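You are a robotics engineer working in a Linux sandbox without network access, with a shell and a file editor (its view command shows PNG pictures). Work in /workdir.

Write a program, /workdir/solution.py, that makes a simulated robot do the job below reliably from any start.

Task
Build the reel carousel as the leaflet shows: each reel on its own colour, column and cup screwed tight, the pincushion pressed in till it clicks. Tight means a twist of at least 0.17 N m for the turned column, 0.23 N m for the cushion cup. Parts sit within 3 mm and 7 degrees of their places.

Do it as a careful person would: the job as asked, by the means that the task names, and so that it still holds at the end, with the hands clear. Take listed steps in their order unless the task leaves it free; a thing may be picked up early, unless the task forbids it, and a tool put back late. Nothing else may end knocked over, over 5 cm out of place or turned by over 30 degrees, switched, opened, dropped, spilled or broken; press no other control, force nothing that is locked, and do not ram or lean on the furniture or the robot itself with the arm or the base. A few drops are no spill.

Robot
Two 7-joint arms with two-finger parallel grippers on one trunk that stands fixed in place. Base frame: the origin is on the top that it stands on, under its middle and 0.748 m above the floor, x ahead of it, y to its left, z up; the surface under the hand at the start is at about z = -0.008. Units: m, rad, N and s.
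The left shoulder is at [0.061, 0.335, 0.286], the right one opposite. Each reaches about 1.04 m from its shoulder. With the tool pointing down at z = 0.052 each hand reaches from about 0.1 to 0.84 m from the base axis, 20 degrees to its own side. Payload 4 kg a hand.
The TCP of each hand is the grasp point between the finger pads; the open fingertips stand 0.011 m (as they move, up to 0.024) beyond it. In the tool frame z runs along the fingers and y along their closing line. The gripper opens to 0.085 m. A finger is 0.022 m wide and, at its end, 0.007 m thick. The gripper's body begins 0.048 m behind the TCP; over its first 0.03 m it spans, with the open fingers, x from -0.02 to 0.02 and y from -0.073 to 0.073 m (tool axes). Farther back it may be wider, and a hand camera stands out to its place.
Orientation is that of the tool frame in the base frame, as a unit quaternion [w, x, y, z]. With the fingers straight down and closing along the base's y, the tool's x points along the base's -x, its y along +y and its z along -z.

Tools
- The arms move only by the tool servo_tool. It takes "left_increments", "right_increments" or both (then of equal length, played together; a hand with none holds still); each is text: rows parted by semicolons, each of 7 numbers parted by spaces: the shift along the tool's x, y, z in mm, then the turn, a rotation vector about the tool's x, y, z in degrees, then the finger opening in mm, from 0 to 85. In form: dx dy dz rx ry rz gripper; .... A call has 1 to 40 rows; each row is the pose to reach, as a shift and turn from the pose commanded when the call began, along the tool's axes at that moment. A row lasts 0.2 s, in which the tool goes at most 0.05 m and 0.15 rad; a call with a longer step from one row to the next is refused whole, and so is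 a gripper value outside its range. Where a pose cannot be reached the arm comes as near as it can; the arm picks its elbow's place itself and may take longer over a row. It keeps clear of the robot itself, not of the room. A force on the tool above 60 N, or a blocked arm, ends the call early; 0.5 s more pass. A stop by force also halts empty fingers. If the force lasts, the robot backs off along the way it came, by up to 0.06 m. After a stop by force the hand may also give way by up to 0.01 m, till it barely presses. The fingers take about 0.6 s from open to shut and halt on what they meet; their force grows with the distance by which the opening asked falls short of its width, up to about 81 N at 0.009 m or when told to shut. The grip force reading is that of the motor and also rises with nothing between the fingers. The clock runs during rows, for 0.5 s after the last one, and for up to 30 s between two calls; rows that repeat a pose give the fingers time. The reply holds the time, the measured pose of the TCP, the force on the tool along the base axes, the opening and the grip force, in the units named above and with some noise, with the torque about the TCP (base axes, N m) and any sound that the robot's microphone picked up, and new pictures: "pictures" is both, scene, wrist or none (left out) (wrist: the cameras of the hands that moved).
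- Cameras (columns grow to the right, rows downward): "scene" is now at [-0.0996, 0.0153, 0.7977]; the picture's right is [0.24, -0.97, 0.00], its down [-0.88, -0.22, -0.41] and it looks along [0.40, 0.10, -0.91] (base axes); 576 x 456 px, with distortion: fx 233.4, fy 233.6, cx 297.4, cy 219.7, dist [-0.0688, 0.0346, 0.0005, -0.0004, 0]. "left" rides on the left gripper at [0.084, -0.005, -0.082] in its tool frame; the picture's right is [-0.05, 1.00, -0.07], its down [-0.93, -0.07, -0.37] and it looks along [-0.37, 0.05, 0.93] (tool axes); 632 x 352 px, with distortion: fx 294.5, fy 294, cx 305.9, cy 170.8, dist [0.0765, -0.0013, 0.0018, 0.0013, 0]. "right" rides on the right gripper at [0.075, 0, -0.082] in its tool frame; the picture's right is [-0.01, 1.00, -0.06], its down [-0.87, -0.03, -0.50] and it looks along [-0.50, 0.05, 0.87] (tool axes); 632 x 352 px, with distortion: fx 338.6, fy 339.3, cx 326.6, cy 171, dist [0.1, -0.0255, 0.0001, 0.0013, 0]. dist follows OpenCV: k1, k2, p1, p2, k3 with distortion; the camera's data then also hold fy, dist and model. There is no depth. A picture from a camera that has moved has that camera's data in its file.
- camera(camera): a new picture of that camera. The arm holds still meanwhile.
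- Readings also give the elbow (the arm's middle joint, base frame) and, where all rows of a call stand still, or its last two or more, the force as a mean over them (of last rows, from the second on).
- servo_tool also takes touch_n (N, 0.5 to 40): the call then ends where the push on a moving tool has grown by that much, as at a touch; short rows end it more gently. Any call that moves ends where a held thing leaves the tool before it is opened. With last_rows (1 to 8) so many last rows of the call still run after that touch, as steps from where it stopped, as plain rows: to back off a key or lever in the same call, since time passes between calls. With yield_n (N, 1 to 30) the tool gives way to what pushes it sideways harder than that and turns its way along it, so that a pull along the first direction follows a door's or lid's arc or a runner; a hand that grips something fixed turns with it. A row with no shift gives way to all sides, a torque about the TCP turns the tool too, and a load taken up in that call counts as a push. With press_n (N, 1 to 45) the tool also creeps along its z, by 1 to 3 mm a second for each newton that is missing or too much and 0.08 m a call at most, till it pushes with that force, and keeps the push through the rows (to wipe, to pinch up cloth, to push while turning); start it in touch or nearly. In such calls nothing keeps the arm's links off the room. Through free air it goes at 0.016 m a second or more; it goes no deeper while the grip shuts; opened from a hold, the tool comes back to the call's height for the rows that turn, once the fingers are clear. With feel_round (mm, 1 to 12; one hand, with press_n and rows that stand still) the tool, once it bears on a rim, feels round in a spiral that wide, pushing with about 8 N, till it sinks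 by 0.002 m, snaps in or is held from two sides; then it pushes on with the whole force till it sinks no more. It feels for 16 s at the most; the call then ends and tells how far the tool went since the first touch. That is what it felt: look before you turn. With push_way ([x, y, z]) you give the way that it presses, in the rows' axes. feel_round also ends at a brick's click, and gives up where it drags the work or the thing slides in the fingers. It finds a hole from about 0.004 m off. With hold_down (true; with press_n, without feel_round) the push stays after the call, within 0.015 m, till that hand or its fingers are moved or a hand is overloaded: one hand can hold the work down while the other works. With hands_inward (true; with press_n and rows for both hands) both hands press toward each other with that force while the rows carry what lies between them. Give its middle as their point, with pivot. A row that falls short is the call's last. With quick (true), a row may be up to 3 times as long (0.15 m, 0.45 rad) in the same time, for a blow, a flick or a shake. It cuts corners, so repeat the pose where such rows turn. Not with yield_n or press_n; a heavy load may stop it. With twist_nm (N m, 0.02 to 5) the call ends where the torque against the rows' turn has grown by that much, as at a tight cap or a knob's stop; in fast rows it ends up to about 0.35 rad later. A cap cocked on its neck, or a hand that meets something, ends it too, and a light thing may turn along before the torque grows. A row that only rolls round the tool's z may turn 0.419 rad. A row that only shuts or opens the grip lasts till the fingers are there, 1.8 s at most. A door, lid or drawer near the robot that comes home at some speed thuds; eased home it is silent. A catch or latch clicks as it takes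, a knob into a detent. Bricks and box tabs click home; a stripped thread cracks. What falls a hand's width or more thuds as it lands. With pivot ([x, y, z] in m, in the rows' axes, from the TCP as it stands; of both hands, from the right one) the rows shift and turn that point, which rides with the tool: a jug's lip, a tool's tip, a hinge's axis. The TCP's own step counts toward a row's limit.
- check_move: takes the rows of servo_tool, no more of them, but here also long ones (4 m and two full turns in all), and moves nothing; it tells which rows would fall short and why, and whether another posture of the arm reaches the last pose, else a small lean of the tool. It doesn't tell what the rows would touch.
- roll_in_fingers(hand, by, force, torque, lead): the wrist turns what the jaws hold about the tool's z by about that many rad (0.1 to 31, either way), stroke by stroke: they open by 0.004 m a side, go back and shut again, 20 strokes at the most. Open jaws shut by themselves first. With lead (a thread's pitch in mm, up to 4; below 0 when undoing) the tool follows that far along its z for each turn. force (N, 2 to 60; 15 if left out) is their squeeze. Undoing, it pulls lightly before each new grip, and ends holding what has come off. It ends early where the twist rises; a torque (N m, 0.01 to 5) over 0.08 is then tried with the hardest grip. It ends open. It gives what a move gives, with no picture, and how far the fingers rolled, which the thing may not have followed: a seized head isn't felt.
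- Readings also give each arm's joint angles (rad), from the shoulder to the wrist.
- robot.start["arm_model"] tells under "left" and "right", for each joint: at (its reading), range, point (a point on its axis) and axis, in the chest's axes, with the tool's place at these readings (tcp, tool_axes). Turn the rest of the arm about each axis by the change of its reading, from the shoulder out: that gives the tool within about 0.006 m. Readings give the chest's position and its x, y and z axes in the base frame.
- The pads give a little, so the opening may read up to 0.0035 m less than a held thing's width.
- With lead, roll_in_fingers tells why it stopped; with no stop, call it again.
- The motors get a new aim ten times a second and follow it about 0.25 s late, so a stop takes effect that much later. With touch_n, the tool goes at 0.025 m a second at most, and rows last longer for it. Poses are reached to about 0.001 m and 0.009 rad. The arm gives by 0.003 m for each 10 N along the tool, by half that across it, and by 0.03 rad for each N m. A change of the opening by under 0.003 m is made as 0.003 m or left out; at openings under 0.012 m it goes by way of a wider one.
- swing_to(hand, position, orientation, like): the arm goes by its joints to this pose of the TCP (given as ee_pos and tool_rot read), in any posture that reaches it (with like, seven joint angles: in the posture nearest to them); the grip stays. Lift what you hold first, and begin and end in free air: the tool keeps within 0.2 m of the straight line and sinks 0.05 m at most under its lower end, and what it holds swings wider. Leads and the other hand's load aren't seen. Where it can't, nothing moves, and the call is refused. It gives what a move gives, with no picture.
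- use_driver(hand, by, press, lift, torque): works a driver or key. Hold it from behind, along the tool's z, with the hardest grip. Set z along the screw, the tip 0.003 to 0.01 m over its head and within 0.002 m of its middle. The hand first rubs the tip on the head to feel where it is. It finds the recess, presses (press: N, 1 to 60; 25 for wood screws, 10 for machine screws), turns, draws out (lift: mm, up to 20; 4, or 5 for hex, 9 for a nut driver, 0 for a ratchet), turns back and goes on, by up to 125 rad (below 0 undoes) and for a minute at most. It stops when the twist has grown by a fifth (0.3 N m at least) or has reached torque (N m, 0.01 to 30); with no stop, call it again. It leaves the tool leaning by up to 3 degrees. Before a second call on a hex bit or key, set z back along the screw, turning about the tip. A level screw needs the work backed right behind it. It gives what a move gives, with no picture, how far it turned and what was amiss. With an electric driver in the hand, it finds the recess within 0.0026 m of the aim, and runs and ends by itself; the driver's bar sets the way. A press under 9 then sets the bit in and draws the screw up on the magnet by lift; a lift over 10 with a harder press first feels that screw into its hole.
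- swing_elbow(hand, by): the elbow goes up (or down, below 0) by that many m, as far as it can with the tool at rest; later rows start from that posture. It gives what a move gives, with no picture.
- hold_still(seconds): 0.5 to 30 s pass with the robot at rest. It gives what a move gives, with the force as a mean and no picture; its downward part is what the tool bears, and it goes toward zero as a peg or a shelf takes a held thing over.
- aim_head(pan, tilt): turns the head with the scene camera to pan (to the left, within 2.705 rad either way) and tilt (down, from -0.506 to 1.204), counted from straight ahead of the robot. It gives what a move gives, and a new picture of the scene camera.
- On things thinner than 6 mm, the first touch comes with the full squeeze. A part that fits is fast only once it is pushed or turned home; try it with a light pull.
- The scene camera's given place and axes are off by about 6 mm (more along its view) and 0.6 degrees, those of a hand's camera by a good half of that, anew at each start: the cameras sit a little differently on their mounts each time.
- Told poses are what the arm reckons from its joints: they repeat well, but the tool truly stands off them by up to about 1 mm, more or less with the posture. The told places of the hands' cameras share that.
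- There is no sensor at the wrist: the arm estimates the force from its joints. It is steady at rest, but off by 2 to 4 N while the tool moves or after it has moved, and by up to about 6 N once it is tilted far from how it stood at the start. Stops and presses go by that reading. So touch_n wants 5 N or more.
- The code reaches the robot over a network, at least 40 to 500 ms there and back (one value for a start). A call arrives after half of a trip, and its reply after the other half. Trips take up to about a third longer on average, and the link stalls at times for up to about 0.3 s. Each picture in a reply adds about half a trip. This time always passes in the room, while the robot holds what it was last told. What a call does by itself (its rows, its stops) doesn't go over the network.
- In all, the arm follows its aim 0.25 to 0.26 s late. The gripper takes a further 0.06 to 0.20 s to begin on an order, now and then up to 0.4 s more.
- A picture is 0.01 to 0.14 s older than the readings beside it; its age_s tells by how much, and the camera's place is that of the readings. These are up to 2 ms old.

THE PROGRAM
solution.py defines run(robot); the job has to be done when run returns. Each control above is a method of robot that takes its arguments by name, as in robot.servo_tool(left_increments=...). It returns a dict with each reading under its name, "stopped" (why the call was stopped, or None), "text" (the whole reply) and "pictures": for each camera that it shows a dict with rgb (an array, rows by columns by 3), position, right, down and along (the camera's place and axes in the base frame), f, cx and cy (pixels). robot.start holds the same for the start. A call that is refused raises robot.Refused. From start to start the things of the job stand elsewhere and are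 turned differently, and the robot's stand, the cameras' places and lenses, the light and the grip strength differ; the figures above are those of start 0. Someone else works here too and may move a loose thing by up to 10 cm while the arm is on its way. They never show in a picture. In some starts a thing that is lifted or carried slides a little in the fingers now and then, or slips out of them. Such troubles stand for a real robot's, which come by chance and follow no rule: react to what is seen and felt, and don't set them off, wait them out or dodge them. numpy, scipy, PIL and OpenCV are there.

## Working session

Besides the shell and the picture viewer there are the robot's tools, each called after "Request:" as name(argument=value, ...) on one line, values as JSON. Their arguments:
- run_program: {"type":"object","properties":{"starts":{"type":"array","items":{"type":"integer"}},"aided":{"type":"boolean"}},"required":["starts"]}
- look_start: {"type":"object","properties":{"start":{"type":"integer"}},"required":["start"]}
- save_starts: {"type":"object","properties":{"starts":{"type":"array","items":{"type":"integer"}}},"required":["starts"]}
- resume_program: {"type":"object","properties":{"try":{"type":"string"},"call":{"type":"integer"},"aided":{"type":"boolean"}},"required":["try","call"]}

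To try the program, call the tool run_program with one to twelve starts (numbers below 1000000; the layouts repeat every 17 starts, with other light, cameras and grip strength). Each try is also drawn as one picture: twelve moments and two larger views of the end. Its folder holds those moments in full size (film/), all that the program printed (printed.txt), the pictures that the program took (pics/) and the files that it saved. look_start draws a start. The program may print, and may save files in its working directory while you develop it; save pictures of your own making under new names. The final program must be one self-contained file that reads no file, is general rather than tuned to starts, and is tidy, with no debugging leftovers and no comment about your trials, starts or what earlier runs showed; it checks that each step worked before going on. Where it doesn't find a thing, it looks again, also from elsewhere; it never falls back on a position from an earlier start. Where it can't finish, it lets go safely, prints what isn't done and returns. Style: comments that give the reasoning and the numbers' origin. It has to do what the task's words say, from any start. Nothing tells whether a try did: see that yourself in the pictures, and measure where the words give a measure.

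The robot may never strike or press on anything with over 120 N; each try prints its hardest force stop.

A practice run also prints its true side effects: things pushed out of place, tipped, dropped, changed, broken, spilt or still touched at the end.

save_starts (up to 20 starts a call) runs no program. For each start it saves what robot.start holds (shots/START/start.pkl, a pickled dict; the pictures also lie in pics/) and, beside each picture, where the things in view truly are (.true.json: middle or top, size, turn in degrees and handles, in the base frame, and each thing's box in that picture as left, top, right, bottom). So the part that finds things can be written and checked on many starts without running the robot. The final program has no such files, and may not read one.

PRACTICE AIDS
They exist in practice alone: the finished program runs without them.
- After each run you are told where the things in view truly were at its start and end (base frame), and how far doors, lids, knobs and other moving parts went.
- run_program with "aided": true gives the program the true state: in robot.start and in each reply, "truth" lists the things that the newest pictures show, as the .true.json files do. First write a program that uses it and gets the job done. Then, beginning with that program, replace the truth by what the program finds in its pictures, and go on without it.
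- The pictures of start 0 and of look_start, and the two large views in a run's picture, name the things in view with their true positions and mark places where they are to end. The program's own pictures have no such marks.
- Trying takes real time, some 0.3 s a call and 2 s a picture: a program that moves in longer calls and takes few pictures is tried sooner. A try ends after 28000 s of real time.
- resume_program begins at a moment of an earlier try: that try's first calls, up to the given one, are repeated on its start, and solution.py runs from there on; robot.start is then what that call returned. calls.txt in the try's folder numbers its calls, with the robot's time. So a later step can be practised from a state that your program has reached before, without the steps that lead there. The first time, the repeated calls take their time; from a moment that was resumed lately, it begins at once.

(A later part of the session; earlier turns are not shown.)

Request:
run_program(starts=[1000,184,102,137,155,207,174,158,176,194,212,213])

```text
start 1000: the program ran to its end; ended at 463 s after 201 calls; force stops 0; side effects: none; picture: runs/047_start1000/film.png
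truly, at the start (base frame, m): carousel base middle [0.176, 0.527, 0.008], turned -72.0 degrees; reel dowel middle [0.165, 0.981, 0.029], turned -125.0 degrees; red cotton reel middle [0.339, 0.502, 0.012], turned 9.0 degrees; reel dowel middle [0.178, 0.943, 0.029], turned 120.0 degrees; blue cotton reel middle [0.392, 0.433, 0.012], turned -26.0 degrees; reel dowel middle [0.192, 0.905, 0.029], turned 120.0 degrees; green cotton reel middle [0.259, 0.311, 0.012], turned 11.0 degrees; reel dowel middle [0.206, 0.867, 0.029], turned 3.0 degrees; white cotton reel middle [0.319, 0.324, 0.012], turned 168.0 degrees; reel dowel middle [0.219, 0.829, 0.029], turned 145.0 degrees; purple cotton reel middle [0.307, 0.779, 0.012], turned 81.0 degrees; reel dowel middle [0.233, 0.791, 0.029], turned -84.0 degrees; black cotton reel middle [0.34, 0.413, 0.012], turned 66.0 degrees; thimble shelf middle [0.454, 1.001, 0.002], turned -23.0 degrees; steel thimble middle [0.478, 0.271, 0.003], turned -109.0 degrees; steel thimble middle [0.453, 0.384, 0.003], turned 35.0 degrees
truly, at the end (base frame, m): carousel base middle [0.176, 0.527, 0.008], turned -72.0 degrees; reel dowel middle [0.165, 0.981, 0.029], turned -125.0 degrees; red cotton reel middle [0.339, 0.502, 0.012], turned 9.0 degrees; reel dowel middle [0.178, 0.943, 0.029], turned 120.0 degrees; blue cotton reel middle [0.392, 0.433, 0.012], turned -26.0 degrees; reel dowel middle [0.192, 0.905, 0.029], turned 120.0 degrees; green cotton reel middle [0.259, 0.311, 0.012], turned 11.0 degrees; reel dowel middle [0.206, 0.867, 0.029], turned 3.0 degrees; white cotton reel middle [0.319, 0.324, 0.012], turned 168.0 degrees; reel dowel middle [0.219, 0.829, 0.029], turned 145.0 degrees; purple cotton reel middle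 [0.307, 0.779, 0.012], turned 81.0 degrees; reel dowel middle [0.233, 0.791, 0.029], turned -84.0 degrees; black cotton reel middle [0.34, 0.413, 0.012], turned 66.0 degrees; thimble shelf middle [0.454, 1.001, 0.002], turned -23.0 degrees; steel thimble middle [0.478, 0.271, 0.003], turned -109.0 degrees; steel thimble middle [0.453, 0.384, 0.003], turned 35.0 degrees

start 184: the program ran to its end; ended at 421 s after 172 calls; force stops 0; side effects: none; picture: runs/047_start184/film.png
truly, at the start (base frame, m): carousel base middle [0.176, 0.527, 0.008], turned -72.0 degrees; reel dowel middle [0.165, 0.981, 0.029], turned -125.0 degrees; red cotton reel middle [0.339, 0.502, 0.012], turned 9.0 degrees; reel dowel middle [0.178, 0.943, 0.029], turned 120.0 degrees; blue cotton reel middle [0.392, 0.433, 0.012], turned -26.0 degrees; reel dowel middle [0.192, 0.905, 0.029], turned 120.0 degrees; green cotton reel middle [0.259, 0.311, 0.012], turned 11.0 degrees; reel dowel middle [0.206, 0.867, 0.029], turned 3.0 degrees; white cotton reel middle [0.319, 0.324, 0.012], turned 168.0 degrees; reel dowel middle [0.219, 0.829, 0.029], turned 145.0 degrees; purple cotton reel middle [0.307, 0.779, 0.012], turned 81.0 degrees; reel dowel middle [0.233, 0.791, 0.029], turned -84.0 degrees; black cotton reel middle [0.34, 0.413, 0.012], turned 66.0 degrees; thimble shelf middle [0.455, 1.001, 0.002], turned -23.0 degrees; steel thimble middle [0.478, 0.271, 0.003], turned -109.0 degrees; steel thimble middle [0.453, 0.384, 0.003], turned 35.0 degrees
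truly, at the end (base frame, m): carousel base middle [0.176, 0.527, 0.008], turned -72.0 degrees; red cotton reel middle [0.339, 0.502, 0.012], turned 9.0 degrees; blue cotton reel middle [0.392, 0.433, 0.012], turned -26.0 degrees; green cotton reel middle [0.259, 0.311, 0.012], turned 11.0 degrees; white cotton reel middle [0.319, 0.324, 0.012], turned 168.0 degrees; purple cotton reel middle [0.307, 0.779, 0.012], turned 81.0 degrees; black cotton reel middle [0.34, 0.413, 0.012], turned 66.0 degrees; thimble shelf middle [0.455, 1.001, 0.002], turned -23.0 degrees; steel thimble middle [0.478, 0.271, 0.003], turned -109.0 degrees; steel thimble middle [0.453, 0.384, 0.003], turned 35.0 degrees; turned column middle [0.254, 0.691, 0.008], turned 166.0 degrees; cushion cup middle [0.378, 0.283, 0.004], turned -176.0 degrees; red pincushion middle [0.513, 0.369, 0.009], turned -109.0 degrees

start 102: the program ran to its end; ended at 344 s after 173 calls; force stops 0; side effects: none; picture: runs/047_start102/film.png
truly, at the start (base frame, m): carousel base middle [0.384, 0.059, 0.01], turned -83.0 degrees; red cotton reel middle [0.265, -0.079, 0.014], turned 67.0 degrees; reel dowel middle [0.206, 0.407, 0.032], turned -113.0 degrees; blue cotton reel middle [0.174, -0.12, 0.014], turned -153.0 degrees; reel dowel middle [0.226, 0.37, 0.032], turned -7.0 degrees; green cotton reel middle [0.321, -0.308, 0.014], turned -72.0 degrees; reel dowel middle [0.246, 0.333, 0.032], turned -71.0 degrees; white cotton reel middle [0.189, 0.028, 0.014], turned 20.0 degrees; reel dowel middle [0.266, 0.296, 0.032], turned -102.0 degrees; purple cotton reel middle [0.491, -0.233, 0.014], turned -168.0 degrees; reel dowel middle [0.286, 0.258, 0.032], turned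 143.0 degrees; black cotton reel middle [0.445, -0.099, 0.014], turned 172.0 degrees; thimble shelf middle [0.427, 0.296, 0.003], turned 33.0 degrees; steel thimble middle [0.276, -0.164, 0.004], turned -11.0 degrees; steel thimble middle [0.333, -0.18, 0.004], turned 47.0 degrees; turned column middle [0.479, 0.539, 0.009], turned -69.0 degrees
truly, at the end (base frame, m): carousel base middle [0.384, 0.059, 0.01], turned -83.0 degrees; red cotton reel middle [0.265, -0.079, 0.014], turned 67.0 degrees; reel dowel middle [0.206, 0.407, 0.032], turned -113.0 degrees; blue cotton reel middle [0.174, -0.12, 0.014], turned -153.0 degrees; reel dowel middle [0.226, 0.37, 0.032], turned -7.0 degrees; green cotton reel middle [0.321, -0.308, 0.014], turned -72.0 degrees; reel dowel middle [0.246, 0.333, 0.032], turned -71.0 degrees; white cotton reel middle [0.189, 0.028, 0.014], turned 20.0 degrees; reel dowel middle [0.266, 0.296, 0.032], turned -102.0 degrees; purple cotton reel middle [0.491, -0.233, 0.014], turned -168.0 degrees; reel dowel middle [0.286, 0.258, 0.032], turned 143.0 degrees; black cotton reel middle [0.445, -0.099, 0.014], turned 172.0 degrees; thimble shelf middle [0.427, 0.296, 0.003], turned 33.0 degrees; steel thimble middle [0.276, -0.164, 0.004], turned -11.0 degrees; steel thimble middle [0.333, -0.18, 0.004], turned 47.0 degrees; turned column middle [0.479, 0.539, 0.009], turned -69.0 degrees

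start 137: the program ran to its end; ended at 511 s after 197 calls; force stops 0; side effects: none; picture: runs/047_start137/film.png
truly, at the start (base frame, m): carousel base middle [0.311, 0.34, 0.01], turned -104.0 degrees; reel dowel middle [0.112, 0.618, 0.03], turned 113.0 degrees; red cotton reel middle [0.284, 0.146, 0.014], turned 41.0 degrees; reel dowel middle [0.094, 0.585, 0.03], turned 45.0 degrees; blue cotton reel middle [0.393, 0.11, 0.014], turned 40.0 degrees; reel dowel middle [0.076, 0.551, 0.03], turned -69.0 degrees; green cotton reel middle [0.047, 0.17, 0.014], turned 117.0 degrees; reel dowel middle [0.057, 0.518, 0.03], turned -73.0 degrees; white cotton reel middle [0.11, 0.151, 0.014], turned 161.0 degrees; reel dowel middle [0.039, 0.484, 0.03], turned -39.0 degrees; purple cotton reel middle [0.176, 0.197, 0.014], turned 119.0 degrees; reel dowel middle [0.021, 0.451, 0.03], turned 87.0 degrees; black cotton reel middle [0.408, 0.001, 0.014], turned -89.0 degrees; thimble shelf middle [0.447, 0.777, 0.004], turned 126.0 degrees; steel thimble middle [0.112, 0.241, 0.005], turned -24.0 degrees; steel thimble middle [0.191, 0.007, 0.005], turned 98.0 degrees
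truly, at the end (base frame, m): carousel base middle [0.311, 0.34, 0.01], turned -104.0 degrees; reel dowel middle [0.112, 0.618, 0.03], turned 113.0 degrees; red cotton reel middle [0.284, 0.146, 0.014], turned 41.0 degrees; reel dowel middle [0.094, 0.585, 0.03], turned 45.0 degrees; blue cotton reel middle [0.393, 0.11, 0.014], turned 40.0 degrees; reel dowel middle [0.076, 0.551, 0.03], turned -69.0 degrees; green cotton reel middle [0.047, 0.17, 0.014], turned 117.0 degrees; reel dowel middle [0.057, 0.518, 0.03], turned -73.0 degrees; white cotton reel middle [0.11, 0.151, 0.014], turned 161.0 degrees; reel dowel middle [0.039, 0.484, 0.03], turned -39.0 degrees; purple cotton reel middle [0.176, 0.197, 0.014], turned 119.0 degrees; reel dowel middle [0.021, 0.451, 0.03], turned 87.0 degrees; black cotton reel middle [0.408, 0.001, 0.014], turned -89.0 degrees; thimble shelf middle [0.447, 0.777, 0.004], turned 126.0 degrees; steel thimble middle [0.112, 0.241, 0.005], turned -24.0 degrees; steel thimble middle [0.191, 0.007, 0.005], turned 98.0 degrees

start 155: the program ran to its end; ended at 374 s after 171 calls; force stops 0; side effects: none; picture: runs/047_start155/film.png
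truly, at the start (base frame, m): carousel base middle [0.216, 0.063, 0.008], turned 66.0 degrees; red cotton reel middle [0.125, -0.213, 0.012], turned 79.0 degrees; reel dowel middle [0.194, 0.415, 0.03], turned -178.0 degrees; blue cotton reel middle [0.156, -0.277, 0.012], turned -99.0 degrees; reel dowel middle [0.191, 0.374, 0.03], turned 35.0 degrees; green cotton reel middle [0.126, -0.038, 0.012], turned 55.0 degrees; reel dowel middle [0.188, 0.333, 0.03], turned -169.0 degrees; white cotton reel middle [0.397, 0.128, 0.012], turned 111.0 degrees; purple cotton reel middle [0.205, -0.192, 0.012], turned 167.0 degrees; black cotton reel middle [0.262, -0.073, 0.012], turned -138.0 degrees; thimble shelf middle [0.382, 0.299, 0.002], turned -19.0 degrees; steel thimble middle [0.382, -0.028, 0.003], turned 91.0 degrees; steel thimble middle [0.357, -0.3, 0.003], turned -158.0 degrees; turned column middle [0.476, 0.467, 0.008], turned -102.0 degrees; cushion cup middle [0.327, -0.107, 0.004], turned 3.0 degrees; red pincushion middle [0.424, 0.069, 0.009], turned -132.0 degrees
truly, at the end (base frame, m): carousel base middle [0.216, 0.063, 0.008], turned 66.0 degrees; reel dowel middle [0.196, 0.456, 0.03], turned 58.0 degrees; red cotton reel middle [0.125, -0.213, 0.012], turned 79.0 degrees; reel dowel middle [0.194, 0.415, 0.03], turned -178.0 degrees; blue cotton reel middle [0.156, -0.277, 0.012], turned -99.0 degrees; reel dowel middle [0.191, 0.374, 0.03], turned 35.0 degrees; green cotton reel middle [0.126, -0.038, 0.012], turned 55.0 degrees; reel dowel middle [0.188, 0.333, 0.03], turned -169.0 degrees; white cotton reel middle [0.397, 0.128, 0.012], turned 111.0 degrees; reel dowel middle [0.186, 0.292, 0.03], turned 93.0 degrees; purple cotton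 reel middle [0.205, -0.192, 0.012], turned 167.0 degrees; reel dowel middle [0.183, 0.251, 0.03], turned 82.0 degrees; black cotton reel middle [0.262, -0.073, 0.012], turned -138.0 degrees; thimble shelf middle [0.382, 0.299, 0.002], turned -19.0 degrees; steel thimble middle [0.382, -0.028, 0.003], turned 91.0 degrees; steel thimble middle [0.357, -0.3, 0.003], turned -158.0 degrees

start 207: the program ran to its end; ended at 454 s after 257 calls; force stops 0; side effects: none; picture: runs/047_start207/film.png
truly, at the start (base frame, m): carousel base middle [0.368, -0.117, 0.015], turned -104.0 degrees; reel dowel middle [0.095, 0.238, 0.037], turned 75.0 degrees; red cotton reel middle [0.267, -0.231, 0.019], turned 6.0 degrees; reel dowel middle [0.104, 0.196, 0.037], turned 32.0 degrees; blue cotton reel middle [0.244, -0.365, 0.019], turned 114.0 degrees; reel dowel middle [0.113, 0.154, 0.037], turned -18.0 degrees; green cotton reel middle [0.334, -0.461, 0.019], turned -141.0 degrees; reel dowel middle [0.121, 0.111, 0.037], turned -142.0 degrees; white cotton reel middle [0.338, -0.393, 0.019], turned 26.0 degrees; reel dowel middle [0.13, 0.069, 0.037], turned -39.0 degrees; purple cotton reel middle [0.4, -0.247, 0.019], turned 54.0 degrees; reel dowel middle [0.139, 0.027, 0.037], turned -161.0 degrees; black cotton reel middle [0.497, -0.325, 0.019], turned -103.0 degrees; thimble shelf middle [0.547, 0.233, 0.008], turned 89.0 degrees; steel thimble middle [0.139, -0.325, 0.009], turned -174.0 degrees; steel thimble middle [0.541, -0.398, 0.009], turned -39.0 degrees
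truly, at the end (base frame, m): carousel base middle [0.368, -0.117, 0.015], turned -104.0 degrees; reel dowel middle [0.095, 0.238, 0.037], turned 75.0 degrees; red cotton reel middle [0.267, -0.231, 0.019], turned 6.0 degrees; reel dowel middle [0.104, 0.196, 0.037], turned 32.0 degrees; blue cotton reel middle [0.244, -0.365, 0.019], turned 114.0 degrees; reel dowel middle [0.113, 0.154, 0.037], turned -18.0 degrees; green cotton reel middle [0.334, -0.461, 0.019], turned -141.0 degrees; reel dowel middle [0.121, 0.111, 0.037], turned -142.0 degrees; white cotton reel middle [0.338, -0.393, 0.019], turned 26.0 degrees; reel dowel middle [0.13, 0.069, 0.037], turned -39.0 degrees; purple cotton reel middle [0.4, -0.247, 0.019], turned 54.0 degrees; reel dowel middle [0.139, 0.027, 0.037], turned -161.0 degrees; black cotton reel middle [0.497, -0.325, 0.019], turned -103.0 degrees; thimble shelf middle [0.547, 0.233, 0.008], turned 89.0 degrees; steel thimble middle [0.139, -0.325, 0.009], turned -174.0 degrees; steel thimble middle [0.541, -0.398, 0.009], turned -39.0 degrees

start 174: the program ran to its end; ended at 355 s after 144 calls; force stops 0; side effects: none; picture: runs/047_start174/film.png
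truly, at the start (base frame, m): carousel base middle [0.388, 0.24, 0.009], turned -105.0 degrees; reel dowel middle [0.418, 0.611, 0.03], turned -37.0 degrees; red cotton reel middle [0.441, 0.125, 0.013], turned -1.0 degrees; reel dowel middle [0.399, 0.576, 0.03], turned -115.0 degrees; blue cotton reel middle [0.418, 0.051, 0.013], turned 156.0 degrees; reel dowel middle [0.38, 0.541, 0.03], turned -1.0 degrees; green cotton reel middle [0.299, -0.013, 0.013], turned -56.0 degrees; reel dowel middle [0.361, 0.506, 0.03], turned -125.0 degrees; white cotton reel middle [0.248, 0.063, 0.013], turned -139.0 degrees; purple cotton reel middle [0.25, 0.179, 0.013], turned -146.0 degrees; black cotton reel middle [0.111, -0.08, 0.013], turned 168.0 degrees; thimble shelf middle [0.208, 0.467, 0.003], turned -42.0 degrees; steel thimble middle [0.391, 0.011, 0.004], turned 82.0 degrees; steel thimble middle [0.235, 0.114, 0.004], turned -153.0 degrees; turned column middle [0.48, 0.4, 0.009], turned -98.0 degrees; cushion cup middle [0.307, -0.187, 0.005], turned -172.0 degrees
truly, at the end (base frame, m): carousel base middle [0.388, 0.24, 0.009], turned -105.0 degrees; red cotton reel middle [0.441, 0.125, 0.013], turned -1.0 degrees; blue cotton reel middle [0.418, 0.051, 0.013], turned 156.0 degrees; green cotton reel middle [0.299, -0.013, 0.013], turned -56.0 degrees; white cotton reel middle [0.248, 0.063, 0.013], turned -139.0 degrees; purple cotton reel middle [0.25, 0.179, 0.013], turned -146.0 degrees; black cotton reel middle [0.111, -0.08, 0.013], turned 168.0 degrees; thimble shelf middle [0.208, 0.467, 0.003], turned -42.0 degrees; steel thimble middle [0.391, 0.011, 0.004], turned 82.0 degrees; steel thimble middle [0.235, 0.114, 0.004], turned -153.0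 degrees; turned column middle [0.48, 0.4, 0.009], turned -98.0 degrees; cushion cup middle [0.307, -0.187, 0.005], turned -172.0 degrees; red pincushion middle [0.379, -0.083, 0.01], turned 68.0 degrees; white miller figure middle [0.133, -0.766, 0.026], turned -99.0 degrees

start 158: the program ran to its end; ended at 398 s after 287 calls; force stops 0; side effects: none; picture: runs/047_start158/film.png
truly, at the start (base frame, m): carousel base middle [0.337, -0.203, 0.016], turned -90.0 degrees; reel dowel middle [0.269, 0.177, 0.038], turned 25.0 degrees; blue cotton reel middle [0.358, -0.368, 0.02], turned 100.0 degrees; green cotton reel middle [0.186, -0.129, 0.02], turned 45.0 degrees; white cotton reel middle [0.231, -0.392, 0.02], turned -89.0 degrees; purple cotton reel middle [0.062, -0.52, 0.02], turned 112.0 degrees; black cotton reel middle [0.159, -0.194, 0.02], turned -75.0 degrees; thimble shelf middle [0.367, 0.003, 0.009], turned 18.0 degrees; steel thimble middle [0.075, -0.243, 0.01], turned -147.0 degrees; steel thimble middle [0.358, -0.566, 0.01], turned -65.0 degrees; turned column middle [0.45, 0.214, 0.016], turned 91.0 degrees; cushion cup middle [0.317, -0.458, 0.012], turned 31.0 degrees; red pincushion middle [0.276, -0.531, 0.017], turned -42.0 degrees; sail cross middle [0.319, -0.707, 0.041], turned -114.0 degrees; leaflet middle [0.587, -0.247, 0.121], turned -99.0 degrees; mill tower middle [0.116, -0.713, 0.056], turned -75.0 degrees
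truly, at the end (base frame, m): carousel base middle [0.337, -0.203, 0.016], turned -90.0 degrees; red cotton reel middle [0.096, -0.423, 0.02], turned -21.0 degrees; reel dowel middle [0.259, 0.136, 0.038], turned -35.0 degrees; blue cotton reel middle [0.358, -0.368, 0.02], turned 100.0 degrees; reel dowel middle [0.249, 0.095, 0.038], turned -55.0 degrees; green cotton reel middle [0.186, -0.129, 0.02], turned 45.0 degrees; reel dowel middle [0.239, 0.053, 0.038], turned -20.0 degrees; white cotton reel middle [0.231, -0.392, 0.02], turned -89.0 degrees; reel dowel middle [0.229, 0.012, 0.038], turned -124.0 degrees; purple cotton reel middle [0.062, -0.52, 0.02], turned 112.0 degrees; reel dowel middle [0.219, -0.029, 0.038], turned 84.0 degrees; black cotton reel middle [0.159, -0.194, 0.02], turned -75.0 degrees; thimble shelf middle [0.367, 0.003, 0.009], turned 18.0 degrees; steel thimble middle [0.075, -0.243, 0.01], turned -147.0 degrees; steel thimble middle [0.358, -0.566, 0.01], turned -65.0 degrees; turned column middle [0.45, 0.214, 0.016], turned 91.0 degrees

start 176: the program ran to its end; ended at 340 s after 205 calls; force stops 0; side effects: none; picture: runs/047_start176/film.png
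truly, at the start (base frame, m): carousel base middle [0.394, -0.057, 0.011], turned 70.0 degrees; reel dowel middle [0.143, 0.242, 0.031], turned -98.0 degrees; red cotton reel middle [0.316, -0.405, 0.015], turned -42.0 degrees; reel dowel middle [0.141, 0.203, 0.031], turned -114.0 degrees; blue cotton reel middle [0.165, -0.148, 0.015], turned 53.0 degrees; reel dowel middle [0.14, 0.164, 0.031], turned -110.0 degrees; green cotton reel middle [0.234, -0.236, 0.015], turned -24.0 degrees; reel dowel middle [0.138, 0.126, 0.031], turned 146.0 degrees; white cotton reel middle [0.38, -0.404, 0.015], turned -168.0 degrees; reel dowel middle [0.136, 0.087, 0.031], turned -96.0 degrees; purple cotton reel middle [0.375, -0.356, 0.015], turned 25.0 degrees; reel dowel middle [0.135, 0.049, 0.031], turned 97.0 degrees; black cotton reel middle [0.438, -0.309, 0.015], turned -93.0 degrees; thimble shelf middle [0.332, 0.154, 0.005], turned 53.0 degrees; steel thimble middle [0.5, -0.283, 0.006], turned 56.0 degrees; steel thimble middle [0.17, -0.327, 0.006], turned 10.0 degrees
truly, at the end (base frame, m): carousel base middle [0.394, -0.057, 0.011], turned 70.0 degrees; reel dowel middle [0.143, 0.242, 0.031], turned -98.0 degrees; red cotton reel middle [0.316, -0.405, 0.015], turned -42.0 degrees; reel dowel middle [0.141, 0.203, 0.031], turned -114.0 degrees; blue cotton reel middle [0.165, -0.148, 0.015], turned 53.0 degrees; reel dowel middle [0.14, 0.164, 0.031], turned -110.0 degrees; green cotton reel middle [0.234, -0.236, 0.015], turned -24.0 degrees; reel dowel middle [0.138, 0.126, 0.031], turned 146.0 degrees; white cotton reel middle [0.38, -0.404, 0.015], turned -168.0 degrees; reel dowel middle [0.136, 0.087, 0.031], turned -96.0 degrees; purple cotton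 reel middle [0.375, -0.356, 0.015], turned 25.0 degrees; reel dowel middle [0.135, 0.049, 0.031], turned 97.0 degrees; black cotton reel middle [0.438, -0.309, 0.015], turned -93.0 degrees; thimble shelf middle [0.332, 0.154, 0.005], turned 53.0 degrees; steel thimble middle [0.5, -0.283, 0.006], turned 56.0 degrees; steel thimble middle [0.17, -0.327, 0.006], turned 10.0 degrees

start 194: the program ran to its end; ended at 319 s after 130 calls; force stops 0; side effects: none; picture: runs/047_start194/film.png
truly, at the start (base frame, m): carousel base middle [0.364, 0.408, 0.012], turned -62.0 degrees; reel dowel middle [0.099, 0.705, 0.034], turned -130.0 degrees; red cotton reel middle [0.164, 0.246, 0.016], turned 120.0 degrees; reel dowel middle [0.125, 0.671, 0.034], turned -142.0 degrees; blue cotton reel middle [0.241, 0.3, 0.016], turned 53.0 degrees; reel dowel middle [0.15, 0.638, 0.034], turned 24.0 degrees; green cotton reel middle [0.13, 0.435, 0.016], turned 166.0 degrees; reel dowel middle [0.175, 0.604, 0.034], turned 98.0 degrees; white cotton reel middle [0.551, -0.036, 0.016], turned 1.0 degrees; reel dowel middle [0.201, 0.57, 0.034], turned 37.0 degrees; purple cotton reel middle [0.406, 0.118, 0.016], turned 119.0 degrees; reel dowel middle [0.226, 0.536, 0.034], turned -82.0 degrees; black cotton reel middle [0.265, 0.137, 0.016], turned 94.0 degrees; thimble shelf middle [0.383, 0.581, 0.006], turned -94.0 degrees; steel thimble middle [0.333, 0.055, 0.007], turned 16.0 degrees; steel thimble middle [0.186, 0.103, 0.007], turned -56.0 degrees
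truly, at the end (base frame, m): carousel base middle [0.364, 0.408, 0.012], turned -62.0 degrees; reel dowel middle [0.099, 0.705, 0.034], turned -130.0 degrees; red cotton reel middle [0.164, 0.246, 0.016], turned 120.0 degrees; reel dowel middle [0.125, 0.671, 0.034], turned -142.0 degrees; blue cotton reel middle [0.241, 0.3, 0.016], turned 53.0 degrees; white cotton reel middle [0.551, -0.036, 0.016], turned 1.0 degrees; reel dowel middle [0.201, 0.57, 0.034], turned 37.0 degrees; purple cotton reel middle [0.406, 0.118, 0.016], turned 119.0 degrees; reel dowel middle [0.226, 0.536, 0.034], turned -82.0 degrees; black cotton reel middle [0.265, 0.137, 0.016], turned 94.0 degrees; thimble shelf middle [0.383, 0.581, 0.006], turned -94.0 degrees; steel thimble middle [0.333, 0.055, 0.007], turned 16.0 degrees; steel thimble middle [0.186, 0.103, 0.007], turned -56.0 degrees; cushion cup middle [0.466, 0.17, 0.008], turned -95.0 degrees; red pincushion middle [0.581, 0.123, 0.013], turned -35.0 degrees

start 212: the program ran to its end; ended at 371 s after 140 calls; force stops 0; side effects: none; picture: runs/047_start212/film.png
truly, at the start (base frame, m): carousel base middle [0.228, 0.152, 0.007], turned -67.0 degrees; reel dowel middle [0.314, 0.533, 0.027], turned 95.0 degrees; red cotton reel middle [0.438, -0.003, 0.011], turned 93.0 degrees; reel dowel middle [0.292, 0.502, 0.027], turned -33.0 degrees; blue cotton reel middle [0.491, -0.159, 0.011], turned -166.0 degrees; reel dowel middle [0.269, 0.47, 0.027], turned -160.0 degrees; green cotton reel middle [0.458, -0.053, 0.011], turned 135.0 degrees; reel dowel middle [0.247, 0.438, 0.027], turned -138.0 degrees; white cotton reel middle [0.458, 0.055, 0.011], turned 161.0 degrees; reel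 dowel middle [0.225, 0.407, 0.027], turned 163.0 degrees; purple cotton reel middle [0.398, 0.1, 0.011], turned 5.0 degrees; reel dowel middle [0.203, 0.375, 0.027], turned -131.0 degrees; black cotton reel middle [0.463, -0.23, 0.011], turned 172.0 degrees; thimble shelf middle [0.493, 0.542, 0.001], turned 79.0 degrees; steel thimble middle [0.273, -0.08, 0.002], turned -161.0 degrees; steel thimble middle [0.316, -0.137, 0.002], turned 147.0 degrees
truly, at the end (base frame, m): carousel base middle [0.228, 0.152, 0.007], turned -67.0 degrees; reel dowel middle [0.314, 0.533, 0.027], turned 95.0 degrees; red cotton reel middle [0.438, -0.003, 0.011], turned 93.0 degrees; reel dowel middle [0.292, 0.502, 0.027], turned -33.0 degrees; blue cotton reel middle [0.491, -0.159, 0.011], turned -166.0 degrees; reel dowel middle [0.269, 0.47, 0.027], turned -160.0 degrees; green cotton reel middle [0.458, -0.053, 0.011], turned 135.0 degrees; reel dowel middle [0.247, 0.438, 0.027], turned -138.0 degrees; white cotton reel middle [0.458, 0.055, 0.011], turned 161.0 degrees; reel dowel middle [0.225, 0.407, 0.027], turned 163.0 degrees; purple cotton reel middle [0.398, 0.1, 0.011], turned 5.0 degrees; reel dowel middle [0.203, 0.375, 0.027], turned -131.0 degrees; black cotton reel middle [0.463, -0.23, 0.011], turned 172.0 degrees; thimble shelf middle [0.493, 0.542, 0.001], turned 79.0 degrees; steel thimble middle [0.273, -0.08, 0.002], turned -161.0 degrees; steel thimble middle [0.316, -0.137, 0.002], turned 147.0 degrees
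 text}, **options)
  File "solution.py", line 2351, in call
    r=_call(self,control,**k); Dev.n+=1
  File "solution.py", line 1016, in call
    raise Trouble(f"{control} was refused: {refusal}") from None
<run_path>.Trouble: servo_tool was refused: row 1 steps farther than a row can; nothing moved

start 213: the program ran to its end; ended at 326 s after 143 calls; force stops 0; side effects: none; picture: runs/047_start213/film.png
truly, at the start (base frame, m): carousel base middle [0.314, 0.18, 0.015], turned -81.0 degrees; red cotton reel middle [0.448, 0.082, 0.019], turned 31.0 degrees; blue cotton reel middle [0.268, -0.212, 0.019], turned 91.0 degrees; reel dowel middle [0.318, 0.425, 0.035], turned 94.0 degrees; green cotton reel middle [0.451, 0.209, 0.019], turned 64.0 degrees; white cotton reel middle [0.453, -0.215, 0.019], turned -61.0 degrees; purple cotton reel middle [0.137, -0.05, 0.019], turned 153.0 degrees; black cotton reel middle [0.153, -0.102, 0.019], turned 104.0 degrees; thimble shelf middle [0.474, 0.371, 0.009], turned -125.0 degrees; steel thimble middle [0.415, -0.026, 0.01], turned -120.0 degrees; steel thimble middle [0.31, -0.028, 0.01], turned 178.0 degrees; cushion cup middle [0.473, -0.015, 0.011], turned 100.0 degrees; red pincushion middle [0.5, -0.267, 0.016], turned 108.0 degrees; leaflet middle [0.651, 0.109, 0.131], turned -95.0 degrees; dowel holder middle [0.316, 0.406, 0.01], turned -96.0 degrees; mill roof middle [0.264, -0.286, 0.031], turned -123.0 degrees
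truly, at the end (base frame, m): carousel base middle [0.314, 0.18, 0.015], turned -81.0 degrees; reel dowel middle [0.326, 0.502, 0.035], turned -62.0 degrees; red cotton reel middle [0.448, 0.082, 0.019], turned 31.0 degrees; reel dowel middle [0.322, 0.464, 0.035], turned -1.0 degrees; blue cotton reel middle [0.268, -0.212, 0.019], turned 91.0 degrees; reel dowel middle [0.318, 0.425, 0.035], turned 94.0 degrees; green cotton reel middle [0.451, 0.209, 0.019], turned 64.0 degrees; reel dowel middle [0.314, 0.387, 0.035], turned -150.0 degrees; white cotton reel middle [0.453, -0.215, 0.019], turned -61.0 degrees; reel dowel middle [0.31, 0.349, 0.035], turned 70.0 degrees; purple cotton reel middle [0.137, -0.05, 0.019], turned 153.0 degrees; black cotton reel middle [0.153, -0.102, 0.019], turned 104.0 degrees; thimble shelf middle [0.474, 0.371, 0.009], turned -125.0 degrees; steel thimble middle [0.415, -0.026, 0.01], turned -120.0 degrees; steel thimble middle [0.31, -0.028, 0.01], turned 178.0 degrees; turned column middle [0.353, 0.594, 0.015], turned -52.0 degrees
```

```bash
cd /workdir && for d in runs/047_*; do echo $d $(head -3 $d/printed.txt | cut -c1-200); done; cat runs/047_start212/printed.txt | tail -40; tail -12 runs/047_start212/log.txt | cut -c1-300; tail -3 runs/047_start212/calls.txt | cut -c1-500
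```

```text
runs/047_start1000
runs/047_start102
runs/047_start137
runs/047_start155
runs/047_start158
runs/047_start174
runs/047_start176
runs/047_start184
runs/047_start194
runs/047_start207
runs/047_start212 text}, **options) File "solution.py", line 2351, in call r=_call(self,control,**k); Dev.n+=1
runs/047_start213
 text}, **options)
  File "solution.py", line 2351, in call
    r=_call(self,control,**k); Dev.n+=1
  File "solution.py", line 1016, in call
    raise Trouble(f"{control} was refused: {refusal}") from None
<run_path>.Trouble: servo_tool was refused: row 1 steps farther than a row can; nothing moved

  File "solution.py", line 1084, in play
    stopped = self.rows(rows, **options)["stopped"]
              ~~~~~~~~~^^^^^^^^^^^^^^^^^
  File "solution.py", line 1071, in rows
    reply = self.link.call("servo_tool", **{f"{self.hand}_increments": text}, **options)
  File "solution.py", line 2351, in call
    r=_call(self,control,**k); Dev.n+=1
  File "solution.py", line 1016, in call
    raise Trouble(f"{control} was refused: {refusal}") from None
<run_path>.Trouble: servo_tool was refused: row 1 steps farther than a row can; nothing moved

== END #139 t370 cpu23
137 362.5 s servo_tool
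138 364.8 s servo_tool
139 369.8 s servo_tool
```

```bash
cd /workdir && cat dev/src/h_arm.py; sed -n 1,100p dev/src/b_robot.py
```

```text
# ---------------------------------------------------------------- moving

class Link:
    """The robot and its newest readings."""

    def __init__(self, robot):
        self.robot, self.readings, self.clicks = robot, robot.start, 0

    def call(self, control, **arguments):
        try:
            reply = getattr(self.robot, control)(**arguments)
        except self.robot.Refused as refusal:
            raise Trouble(f"{control} was refused: {refusal}") from None
        self.clicks += any(sound in str(reply.get("heard")) for sound in ("snap", "click"))
        if "left_ee_pos" in reply:
            self.readings = reply
        return reply


class Arm:
    """One arm: its readings, its camera's calibration and what it holds."""

    # A little under a row's limits, as rows count from the commanded pose, not the measured one.
    ROW_SHIFT, ROW_TURN = 0.044, 0.135

    def __init__(self, link, hand):
        self.link, self.hand = link, hand
        self.opening = min(self.width, WIDE_OPEN)
        self.correction = np.zeros(6)
        picture = link.robot.start["pictures"][hand]
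        self.lens_at = (picture["position"] - self.at) @ self.axes
        self.lens_axes = self.axes.T @ np.c_[picture["right"], picture["down"], picture["along"]]
        # A camera's exposure is fixed; if it is far too bright, the other hand has to look instead.
        self.dazzled = (picture["rgb"].max(-1) > WHITE).mean() > 0.2
        self.load, self.bumps = None, []

    def reading(self, name):
        return np.array(self.link.readings[f"{self.hand}_{name}"])

    @property
    def at(self):
        return self.reading("ee_pos")

    @property
    def axes(self):
        return Rotation.from_quat(np.roll(self.reading("tool_rot"), -1)).as_matrix()

    @property
    def width(self):
        return float(self.reading("width"))

    @property
    def pose(self):
        x, y, z = self.axes.T
        return Pose(self.at, np.arctan2(y[0], -y[1]), np.arctan2(-x[2], -z[2]))

    def balls(self):
        elbow, wrist = self.reading("elbow"), self.pose.wrist
        return np.vstack([stand_balls(self.hand), rod(SHOULDER[self.hand], elbow, 0.06, 10),
                          rod(elbow, wrist, 0.055, 8),
                          placed(hand_balls(min(self.width, WIDE_OPEN)), self.at, self.axes)])

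    def rows(self, rows, **options):
        """Plays rows of shift and rotation vector in the tool's axes, at the present opening."""
        text = ";".join(" ".join(f"{value:.3f}" for value in
                                 (*np.divide(row[:3], MM), *np.degrees(row[3:]), self.opening / MM))
                        for row in rows)
        reply = self.link.call("servo_tool", **{f"{self.hand}_increments": text}, **options)
        for line in reply["text"].splitlines():
            if "out of reach" in line:
                raise Trouble(line)
        return reply

    def play(self, poses, rest=0, **options):
        """Goes through poses that lie a row apart; returns why it was stopped, or None."""
        poses = list(poses) + [poses[-1]] * rest
        for first in range(0, len(poses), 40):
            at, axes = self.at, self.axes
            rows = [np.r_[(pose.at - at) @ axes, Rotation.from_matrix(axes.T @ pose.axes).as_rotvec()]
                    for pose in poses[first:first + 40]]
            stopped = self.rows(rows, **options)["stopped"]
            if stopped:
                return stopped
        return None

    def straight(self, goal, step=ROW_SHIFT, **options):
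        start = self.pose
        turn, tip = wrap(goal.heading - start.heading), goal.lean - start.lean
        count = int(max(norm(goal.at - start.at) / step, np.hypot(turn, tip) / self.ROW_TURN)) + 1
        return self.play([Pose(start.at + (goal.at - start.at) * f, start.heading + turn * f,
                               start.lean + tip * f) for f in np.arange(1, count + 1) / count],
                         **options)

    def roll(self, angle, lead=0.0, step=0.4, **options):
        """Turns about the tool's z, clockwise as seen from the wrist, sinking by lead a turn."""
        turns = np.linspace(0, angle, int(abs(angle) / step) + 2)[1:]
        return self.rows([(0, 0, lead * turn / (2 * np.pi), 0, 0, turn) for turn in turns],
                         **options)["stopped"]

    def grip(self, opening, rise=0.0):
        self.opening = float(np.clip(opening, 0, WIDE_OPEN))
        self.rows([(*rise * UP @ self.axes, 0, 0, 0)])

    def polar(self, pose):
        """The wrist's distance and bearing from the shoulder, the height, the roll and the lean.

        The roll is the heading counted from the arm's own bearing, so between two such poses
        the wrist never has to go through the end of its range.
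        """
        reach = pose.wrist - SHOULDER[self.hand]
        return np.array([norm(reach[:2]), bearing(reach), pose.at[2],
                         wrap(pose.heading - bearing(reach)), pose.lean])

    def sweep(self, start, goal):
        """Poses a row apart between two polar ones, with the wrist on an arc round the shoulder."""
        def plain(radius, swing, height, roll, lean):
            at = radius * level(swing) - WRIST_TO_TCP * np.sin(lean) * level(swing + roll)
            return Pose(np.r_[(SHOULDER[self.hand] + at)[:2], height], swing + roll, lean)

        count = 1
        while True:
            poses = [plain(*values) for values in np.linspace(start, goal, count + 1)]
            excess = max(max(norm(b.at - a.at) / self.ROW_SHIFT,
                             np.hypot(b.heading - a.heading, b.lean - a.lean) / self.ROW_TURN)
                         for a, b in zip(poses, poses[1:]))
            if excess <= 1:
                return poses[1:] if excess > 0.02 else []
            count = max(count + 1, int(count * excess))


class Mover:
    """Plans and makes the arms' moves through free air."""

    ROOMY = 0.022

    def __init__(self, link, room, parts):
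        self.link, self.room, self.parts = link, room, parts
        self.arms = {hand: Arm(link, hand) for hand in SIDE}
        self.dice = np.random.default_rng(0)

    def other(self, arm):
        return next(other for other in self.arms.values() if other is not arm)

    def rest_pose(self, arm):
        """High over the other arm's work, and swung outward as far as the wall allows."""
        for swing in np.radians(np.arange(75, -40, -10)) * SIDE[arm.hand]:
            at = SHOULDER[arm.hand] * [1, 1, 0] + 0.38 * level(swing) + 0.46 * UP
            pose = Pose(at, swing, 0.0)
            if self.room.wall_gap(placed(hand_balls(WIDE_OPEN), at, pose.axes)) > 0.04:
                break
        return pose

    def gauge(self, arm, opening, load=None, skip=(), alone=False):
        """A function that gives the arm's gaps at a pose: to the end of its reach, to walls, to
        foreign things, to parts, to the robot, to the table and to where it has bumped.

        The other arm is taken to be at rest, or where it is if this one moves alone.
        """
        other = self.other(arm)
        if alone:
            body = other.balls()
        else:
            rest = self.rest_pose(other)
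            elbow = posture(other.hand, rest).elbow
            body = np.vstack([stand_balls(other.hand), rod(SHOULDER[other.hand], elbow, 0.06, 10),
                              rod(elbow, rest.wrist, 0.055, 8), rod(rest.wrist, rest.at, 0.08, 6)])
        body = np.vstack([body, MAST])
        stand = stand_balls(arm.hand)
        own = hand_balls(opening)
        own = np.vstack([own, load.balls()]) if load else own
        cylinders = cylinders_of(part for part in self.parts if part not in skip)
        # The fingertips and the load may come right down to the table; the rest may not.
        bulky = own[:, 3] > 0.01

        def gaps(pose):
            elbow, slack, _ = posture(arm.hand, pose)
            if slack < 0:
                return np.r_[slack / 4 - 0.005, np.ones(6)]
            hand = placed(own, pose.at, pose.axes)
            upper = rod(SHOULDER[arm.hand], elbow, 0.05, 9)
            whole = np.vstack([hand, upper[3:], rod(elbow, pose.wrist, 0.06, 6), np.r_[elbow, ELBOW]])
            # What no picture has shown to be empty is only likely to be in the way.
            foreign = self.room.thing_gap(whole) + 0.004
            return np.array([slack / 4 - 0.005, self.room.wall_gap(whole), max(foreign, 0.3 * foreign),
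                             cylinder_gap(hand, cylinders),
                             min(gap(whole, body), gap(hand, np.vstack([stand, upper]))),
                             (hand[bulky, 2] - hand[bulky, 3]).min() - self.room.floor,
                             min((norm(pose.at - bump) - 0.04 for bump in arm.bumps), default=1)])

        return gaps

    def route(self, arm, goal, gauge):
        """Up, across and down; if no height leaves room, the two corners are varied at random."""
        ends = np.array([arm.polar(arm.pose), arm.polar(goal)])
        tight = [(gauge(pose), pose.at) for pose in (arm.pose, goal)]

        def spare(pose):
            # Near its ends a route cannot be roomier than the ends are themselves.
            wanted = self.ROOMY
            for gaps, at in tight:
                if norm((pose.at - at)[:2]) < 0.12:
                    wanted = np.minimum(wanted, gaps - 0.002 + 0.15 * norm((pose.at - at)[:2]))
            # At -1, no more than a sixth of the wanted gap is left.
            return ((gauge(pose) - wanted) / np.maximum(wanted / 1.2, 0.004)).min()

        # 0.16 m takes the fingers over any loose part, also one that has been moved unseen.
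        usual = min(ends[:, 2].max(), 0.16)
        heights = np.r_[np.arange(usual, 0.48, 0.035),
                        np.arange(usual, ends[:, 2].min() - 0.035, -0.035)[1:]]
        best, best_corners, most = None, ends, -np.inf
        for attempt in range(400):
            if attempt < len(heights):
                corners = ends.copy()
                corners[:, 2] = np.maximum(ends[:, 2], heights[attempt])
            else:
                between = ends[0] + (ends[1] - ends[0]) * np.sort(self.dice.random((2, 1)), 0)
                corners = self.dice.normal(best_corners if attempt % 2 else between + [0, 0, 0.05, 0, 0],
                                           self.dice.random((2, 1)) * [0.1, 0.25, 0.1, 0.7, 0.3])
            stops, least = [ends[0], *corners, ends[1]], np.inf
            # The arm lags by about a row, so it waits that long at a corner in order not to cut it.
            legs = [arm.sweep(a, b) for a, b in zip(stops, stops[1:])]
            poses = [pose for leg in legs for pose in leg + leg[-1:]]
            for k in self.dice.permutation(len(poses)):
                least = min(least, spare(poses[k]))
                if least < most:
                    break
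            if least >= 0:
                return poses or [goal]
            if least > most:
                best, best_corners, most = poses, corners, least
        if most < -1:
            raise NoWay(f"the {arm.hand} hand finds no free way")
        return best

    def follow(self, arm, goal, alone):
        """The plans count on the elbow being up, but the arm lets it drift out by up to 0.03 m
        a row. So the nearer a wall is, the more often the elbow is checked and set right."""
        def leeway(elbow):
            return self.room.wall_gap(np.r_[elbow, ELBOW][None])

        gauge = self.gauge(arm, max(arm.opening, min(arm.width, WIDE_OPEN)), arm.load, alone=alone)
        poses = [arm.pose] + self.route(arm, goal, gauge)
        elbows, done = [posture(arm.hand, pose).elbow for pose in poses], 0
        while True:
            elbow = arm.reading("elbow")
            drift = max(leeway(elbows[done]) - leeway(elbow), 0)
            if drift > max(0.015, leeway(elbow) - 0.04) or norm(elbows[done] - elbow) > 0.16:
                self.square_up(arm)
                drift = 0
            if done + 1 == len(poses):
                return
            leg = next((k for k, ahead in enumerate(elbows[done + 2:], 1)
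                        if leeway(ahead) < min(drift + 0.03 * (k + 1), UPPER_ARM)), len(poses) - done - 1)
            stopped = arm.play(poses[done + 1:done + 1 + leg])
            done += leg
            if stopped:
                if "left the tool" not in stopped:
                    self.back_off(arm, poses)
                raise Trouble(f"the {arm.hand} hand was stopped on its way: {stopped}")

    def back_off(self, arm, poses):
        """Goes a little way back from something unseen; later routes keep away from the spot."""
        reached = np.argmin([norm(pose.at - arm.at) + 0.1 * norm(pose.axes - arm.axes).sum()
                             for pose in poses])
        arm.bumps.append(poses[min(reached + 1, len(poses) - 1)].at)
        arm.straight(poses[max(reached - 2, 0)], 15 * MM)

    def square_up(self, arm):
        """Brings the joints to the elbow-up posture, in steps so that the hand all but stands.

        If they are wound up against each other, that would swing the arm wide; then the
        elbow is only raised.
        """
        now, (elbow, _, goal) = arm.reading("joint angles"), posture(arm.hand, arm.pose)
        apart, upright = abs(goal - now), abs(goal[1]) < 0.1
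        pose = {"position": arm.at.tolist(), "orientation": arm.reading("tool_rot").tolist()}
        with suppress(Trouble):
            if apart[3 if upright else 0:].max() > np.pi / 2:
                rise = float(elbow[2] - arm.reading("elbow")[2] + 0.02)
                self.link.call("swing_elbow", hand=arm.hand, by=rise)
                return
            for joints in np.linspace(now, goal, int(apart.max() / 0.5) + 2)[1:]:
                self.link.call("swing_to", hand=arm.hand, like=joints.tolist(), **pose)

    def unwind_shoulder(self, arm, alone):
        """Joints 1 and 3 can wind up against each other when the upper arm passes upright.

        Only with the upper arm upright again can they be turned back.
        """
        side, swing, joints = SIDE[arm.hand], arm.polar(arm.pose)[1], posture(arm.hand, arm.pose).joints
        if joints[1] > 0.07 and abs(arm.reading("joint angles")[0] - joints[0]) > np.pi / 2:
            swing = side * np.clip(side * swing, -1, side * self.rest_pose(arm).heading)
            upright = SHOULDER[arm.hand] * [1, 1, 0] + 0.316 * level(swing) + 0.36 * UP
            self.follow(arm, Pose(upright, swing, 0.0), alone)
            self.square_up(arm)

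    def travel(self, arm, goal, alone=False):
        if not alone:
            self.park(self.other(arm))
        self.unwind_shoulder(arm, alone)
        self.follow(arm, goal, alone)

    def leave_start(self):
        """Brings the arms to rest from the start, where a wrist may be near its roll's end."""
        for arm in sorted(self.arms.values(), key=lambda arm: -arm.at[1] * SIDE[arm.hand]):
            roll, pose = arm.reading("joint angles")[6], arm.pose
            excess = SIDE[arm.hand] * (roll - np.clip(roll, -1.5, 1.5))
            if excess * arm.polar(pose)[3] > 0:
                arm.straight(pose._replace(heading=pose.heading + excess))
            self.park(arm)

    def park(self, arm):
        rest = self.rest_pose(arm)
        if norm(arm.at - rest.at) > 0.06:
            self.travel(arm, rest, alone=True)


# ---------------------------------------------------------------- the robot's build

SIDE = {"left": 1, "right": -1}
# From robot.start["arm_model"]: shoulder, elbow and wrist are as good as points, and the
# right arm mirrors the left one.
SHOULDER = {hand: np.array([0.06, 0.33 * side, 0.286]) for hand, side in SIDE.items()}
UPPER_ARM, FOREARM, WRIST_TO_TCP = 0.4208, 0.3144, 0.3095
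WIDE_OPEN = 85 * MM
# At the elbow the two links lie side by side, so a ball round it has this radius.
ELBOW = 0.075


class Pose(namedtuple("Pose", "at heading lean")):
    """A tool pose whose jaws close along a level line.

    heading is the bearing of the camera's side of the hand; lean tips the wrist that way.
    """

    @property
    def axes(self):
        return turn_z(self.heading) @ turn_y(self.lean) * [1, -1, -1]

    @property
    def wrist(self):
        return self.at - WRIST_TO_TCP * self.axes[:, 2]

    def shifted(self, by):
        return self._replace(at=self.at + by)


Posture = namedtuple("Posture", "elbow slack joints")


def posture(hand, pose):
    """The elbow-up posture for a pose; slack is how far (rad) its joints stay from trouble."""
    reach, side = pose.wrist - SHOULDER[hand], SIDE[hand]
    span, swing = np.clip(norm(reach), 0.12, UPPER_ARM + FOREARM - 1e-4), bearing(reach)
    bend = np.arccos((span**2 - UPPER_ARM**2 - FOREARM**2) / (2 * UPPER_ARM * FOREARM))
    pitch = np.arctan2(norm(reach[:2]), reach[2]) - np.arcsin(FOREARM * np.sin(bend) / span)
    elbow = SHOULDER[hand] + UPPER_ARM * turn_z(swing) @ turn_y(pitch)[:, 2]
    rest = (turn_z(swing) @ turn_y(pitch + bend)).T @ pose.axes
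    twist, nod = np.arctan2(rest[1, 2], rest[0, 2]), np.arccos(np.clip(rest[2, 2], -1, 1))
    roll = wrap(swing - pose.heading)
    roll += wrap(np.arctan2(-rest[2, 1], rest[2, 0]) - roll)
    # The joints end at 2.53 (elbow), 2.04 (nod) and 3.05 (swing, roll). A straight elbow or
    # wrist is singular, and a forearm twisted past 2.2 is about to flip the wrist over.
    # Inward, the arm can swing no farther than to the mast.
    slack = min(2 * (2.53 - bend), bend - 0.2, 2.04 - nod, nod - 0.1,
                3.05 - max(abs(roll), side * swing), 2.2 - abs(twist), 2.2 + side * swing)
    return Posture(elbow, slack, np.array([-side * swing, pitch, 0, bend, side * twist, nod, side * roll]))


def fingertip(opening):
    """How far the tips stand beyond the TCP: they swing on 57 mm links, from 11 to 24 mm."""
    return np.sqrt(0.057**2 - (opening / 2 - 0.006) ** 2) - 0.0328


def hand_balls(opening):
    """The hand as balls (x, y, z, radius) in the tool frame, from side views of it, in mm."""
    half, tip, part = opening / 2 / MM, fingertip(opening) / MM, opening / WIDE_OPEN
    side = [(x, half + 3.5, tip - 4, 4) for x in (-8, 0, 8)]
    side += [(x, half + 7, tip - up, 6.5) for x in (-5, 5) for up in (12, 23, 34)]
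    side += [(0, half + 8 + 10 * part, tip - 48, 13), (0, 36 + 22 * part, -48, 17),
             (0, 48 + 10 * part, -72, 19), (0, 18, -70, 22),
             (78, 8, -101, 24), (58, 25, -152, 24)]
    middle = [(-43, 0, -101, 21)] + [(0, 0, -back, 43) for back in (128, 170, 215, 260)]
    return np.vstack([side, np.multiply(side, [1, -1, 1, 1]), middle]) * MM


def rod(start, end, radius, count):
    return np.c_[np.linspace(start, end, count), np.full(count, radius)]


def placed(balls, at, axes):
    return np.c_[at + balls[:, :3] @ axes.T, balls[:, 3]]


def gap(balls, others):
    """The least distance between two sets of balls."""
    apart = norm(balls[:, None, :3] - others[None, :, :3])
    return (apart - balls[:, None, 3] - others[None, :, 3]).min()


def corner_gap(beside, above):
    """The distance from a solid, below 0 inside it, given those from its side and its top."""
    return np.hypot(np.maximum(beside, 0), np.maximum(above, 0)) + np.minimum(np.maximum(beside, above), 0)


def stand_balls(hand):
    top = SHOULDER[hand]
    return np.vstack([rod(top * [1, 1, 0], top, 0.049, 14), np.r_[top, 0.07]])


# The camera mast as the hand cameras show it: pedestal, foot plate and backward leaning pole.
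MAST = np.vstack([rod([0, 0, 0], [0, 0, 0.06], 0.05, 4),
                  rod([-0.06, 0, 0.1], [0.06, 0, 0.1], 0.03, 7),
                  rod([0, 0, 0.12], [-0.2, 0, 0.75], 0.028, 24),
                  [-0.13, 0, 0.8, 0.08]])
```

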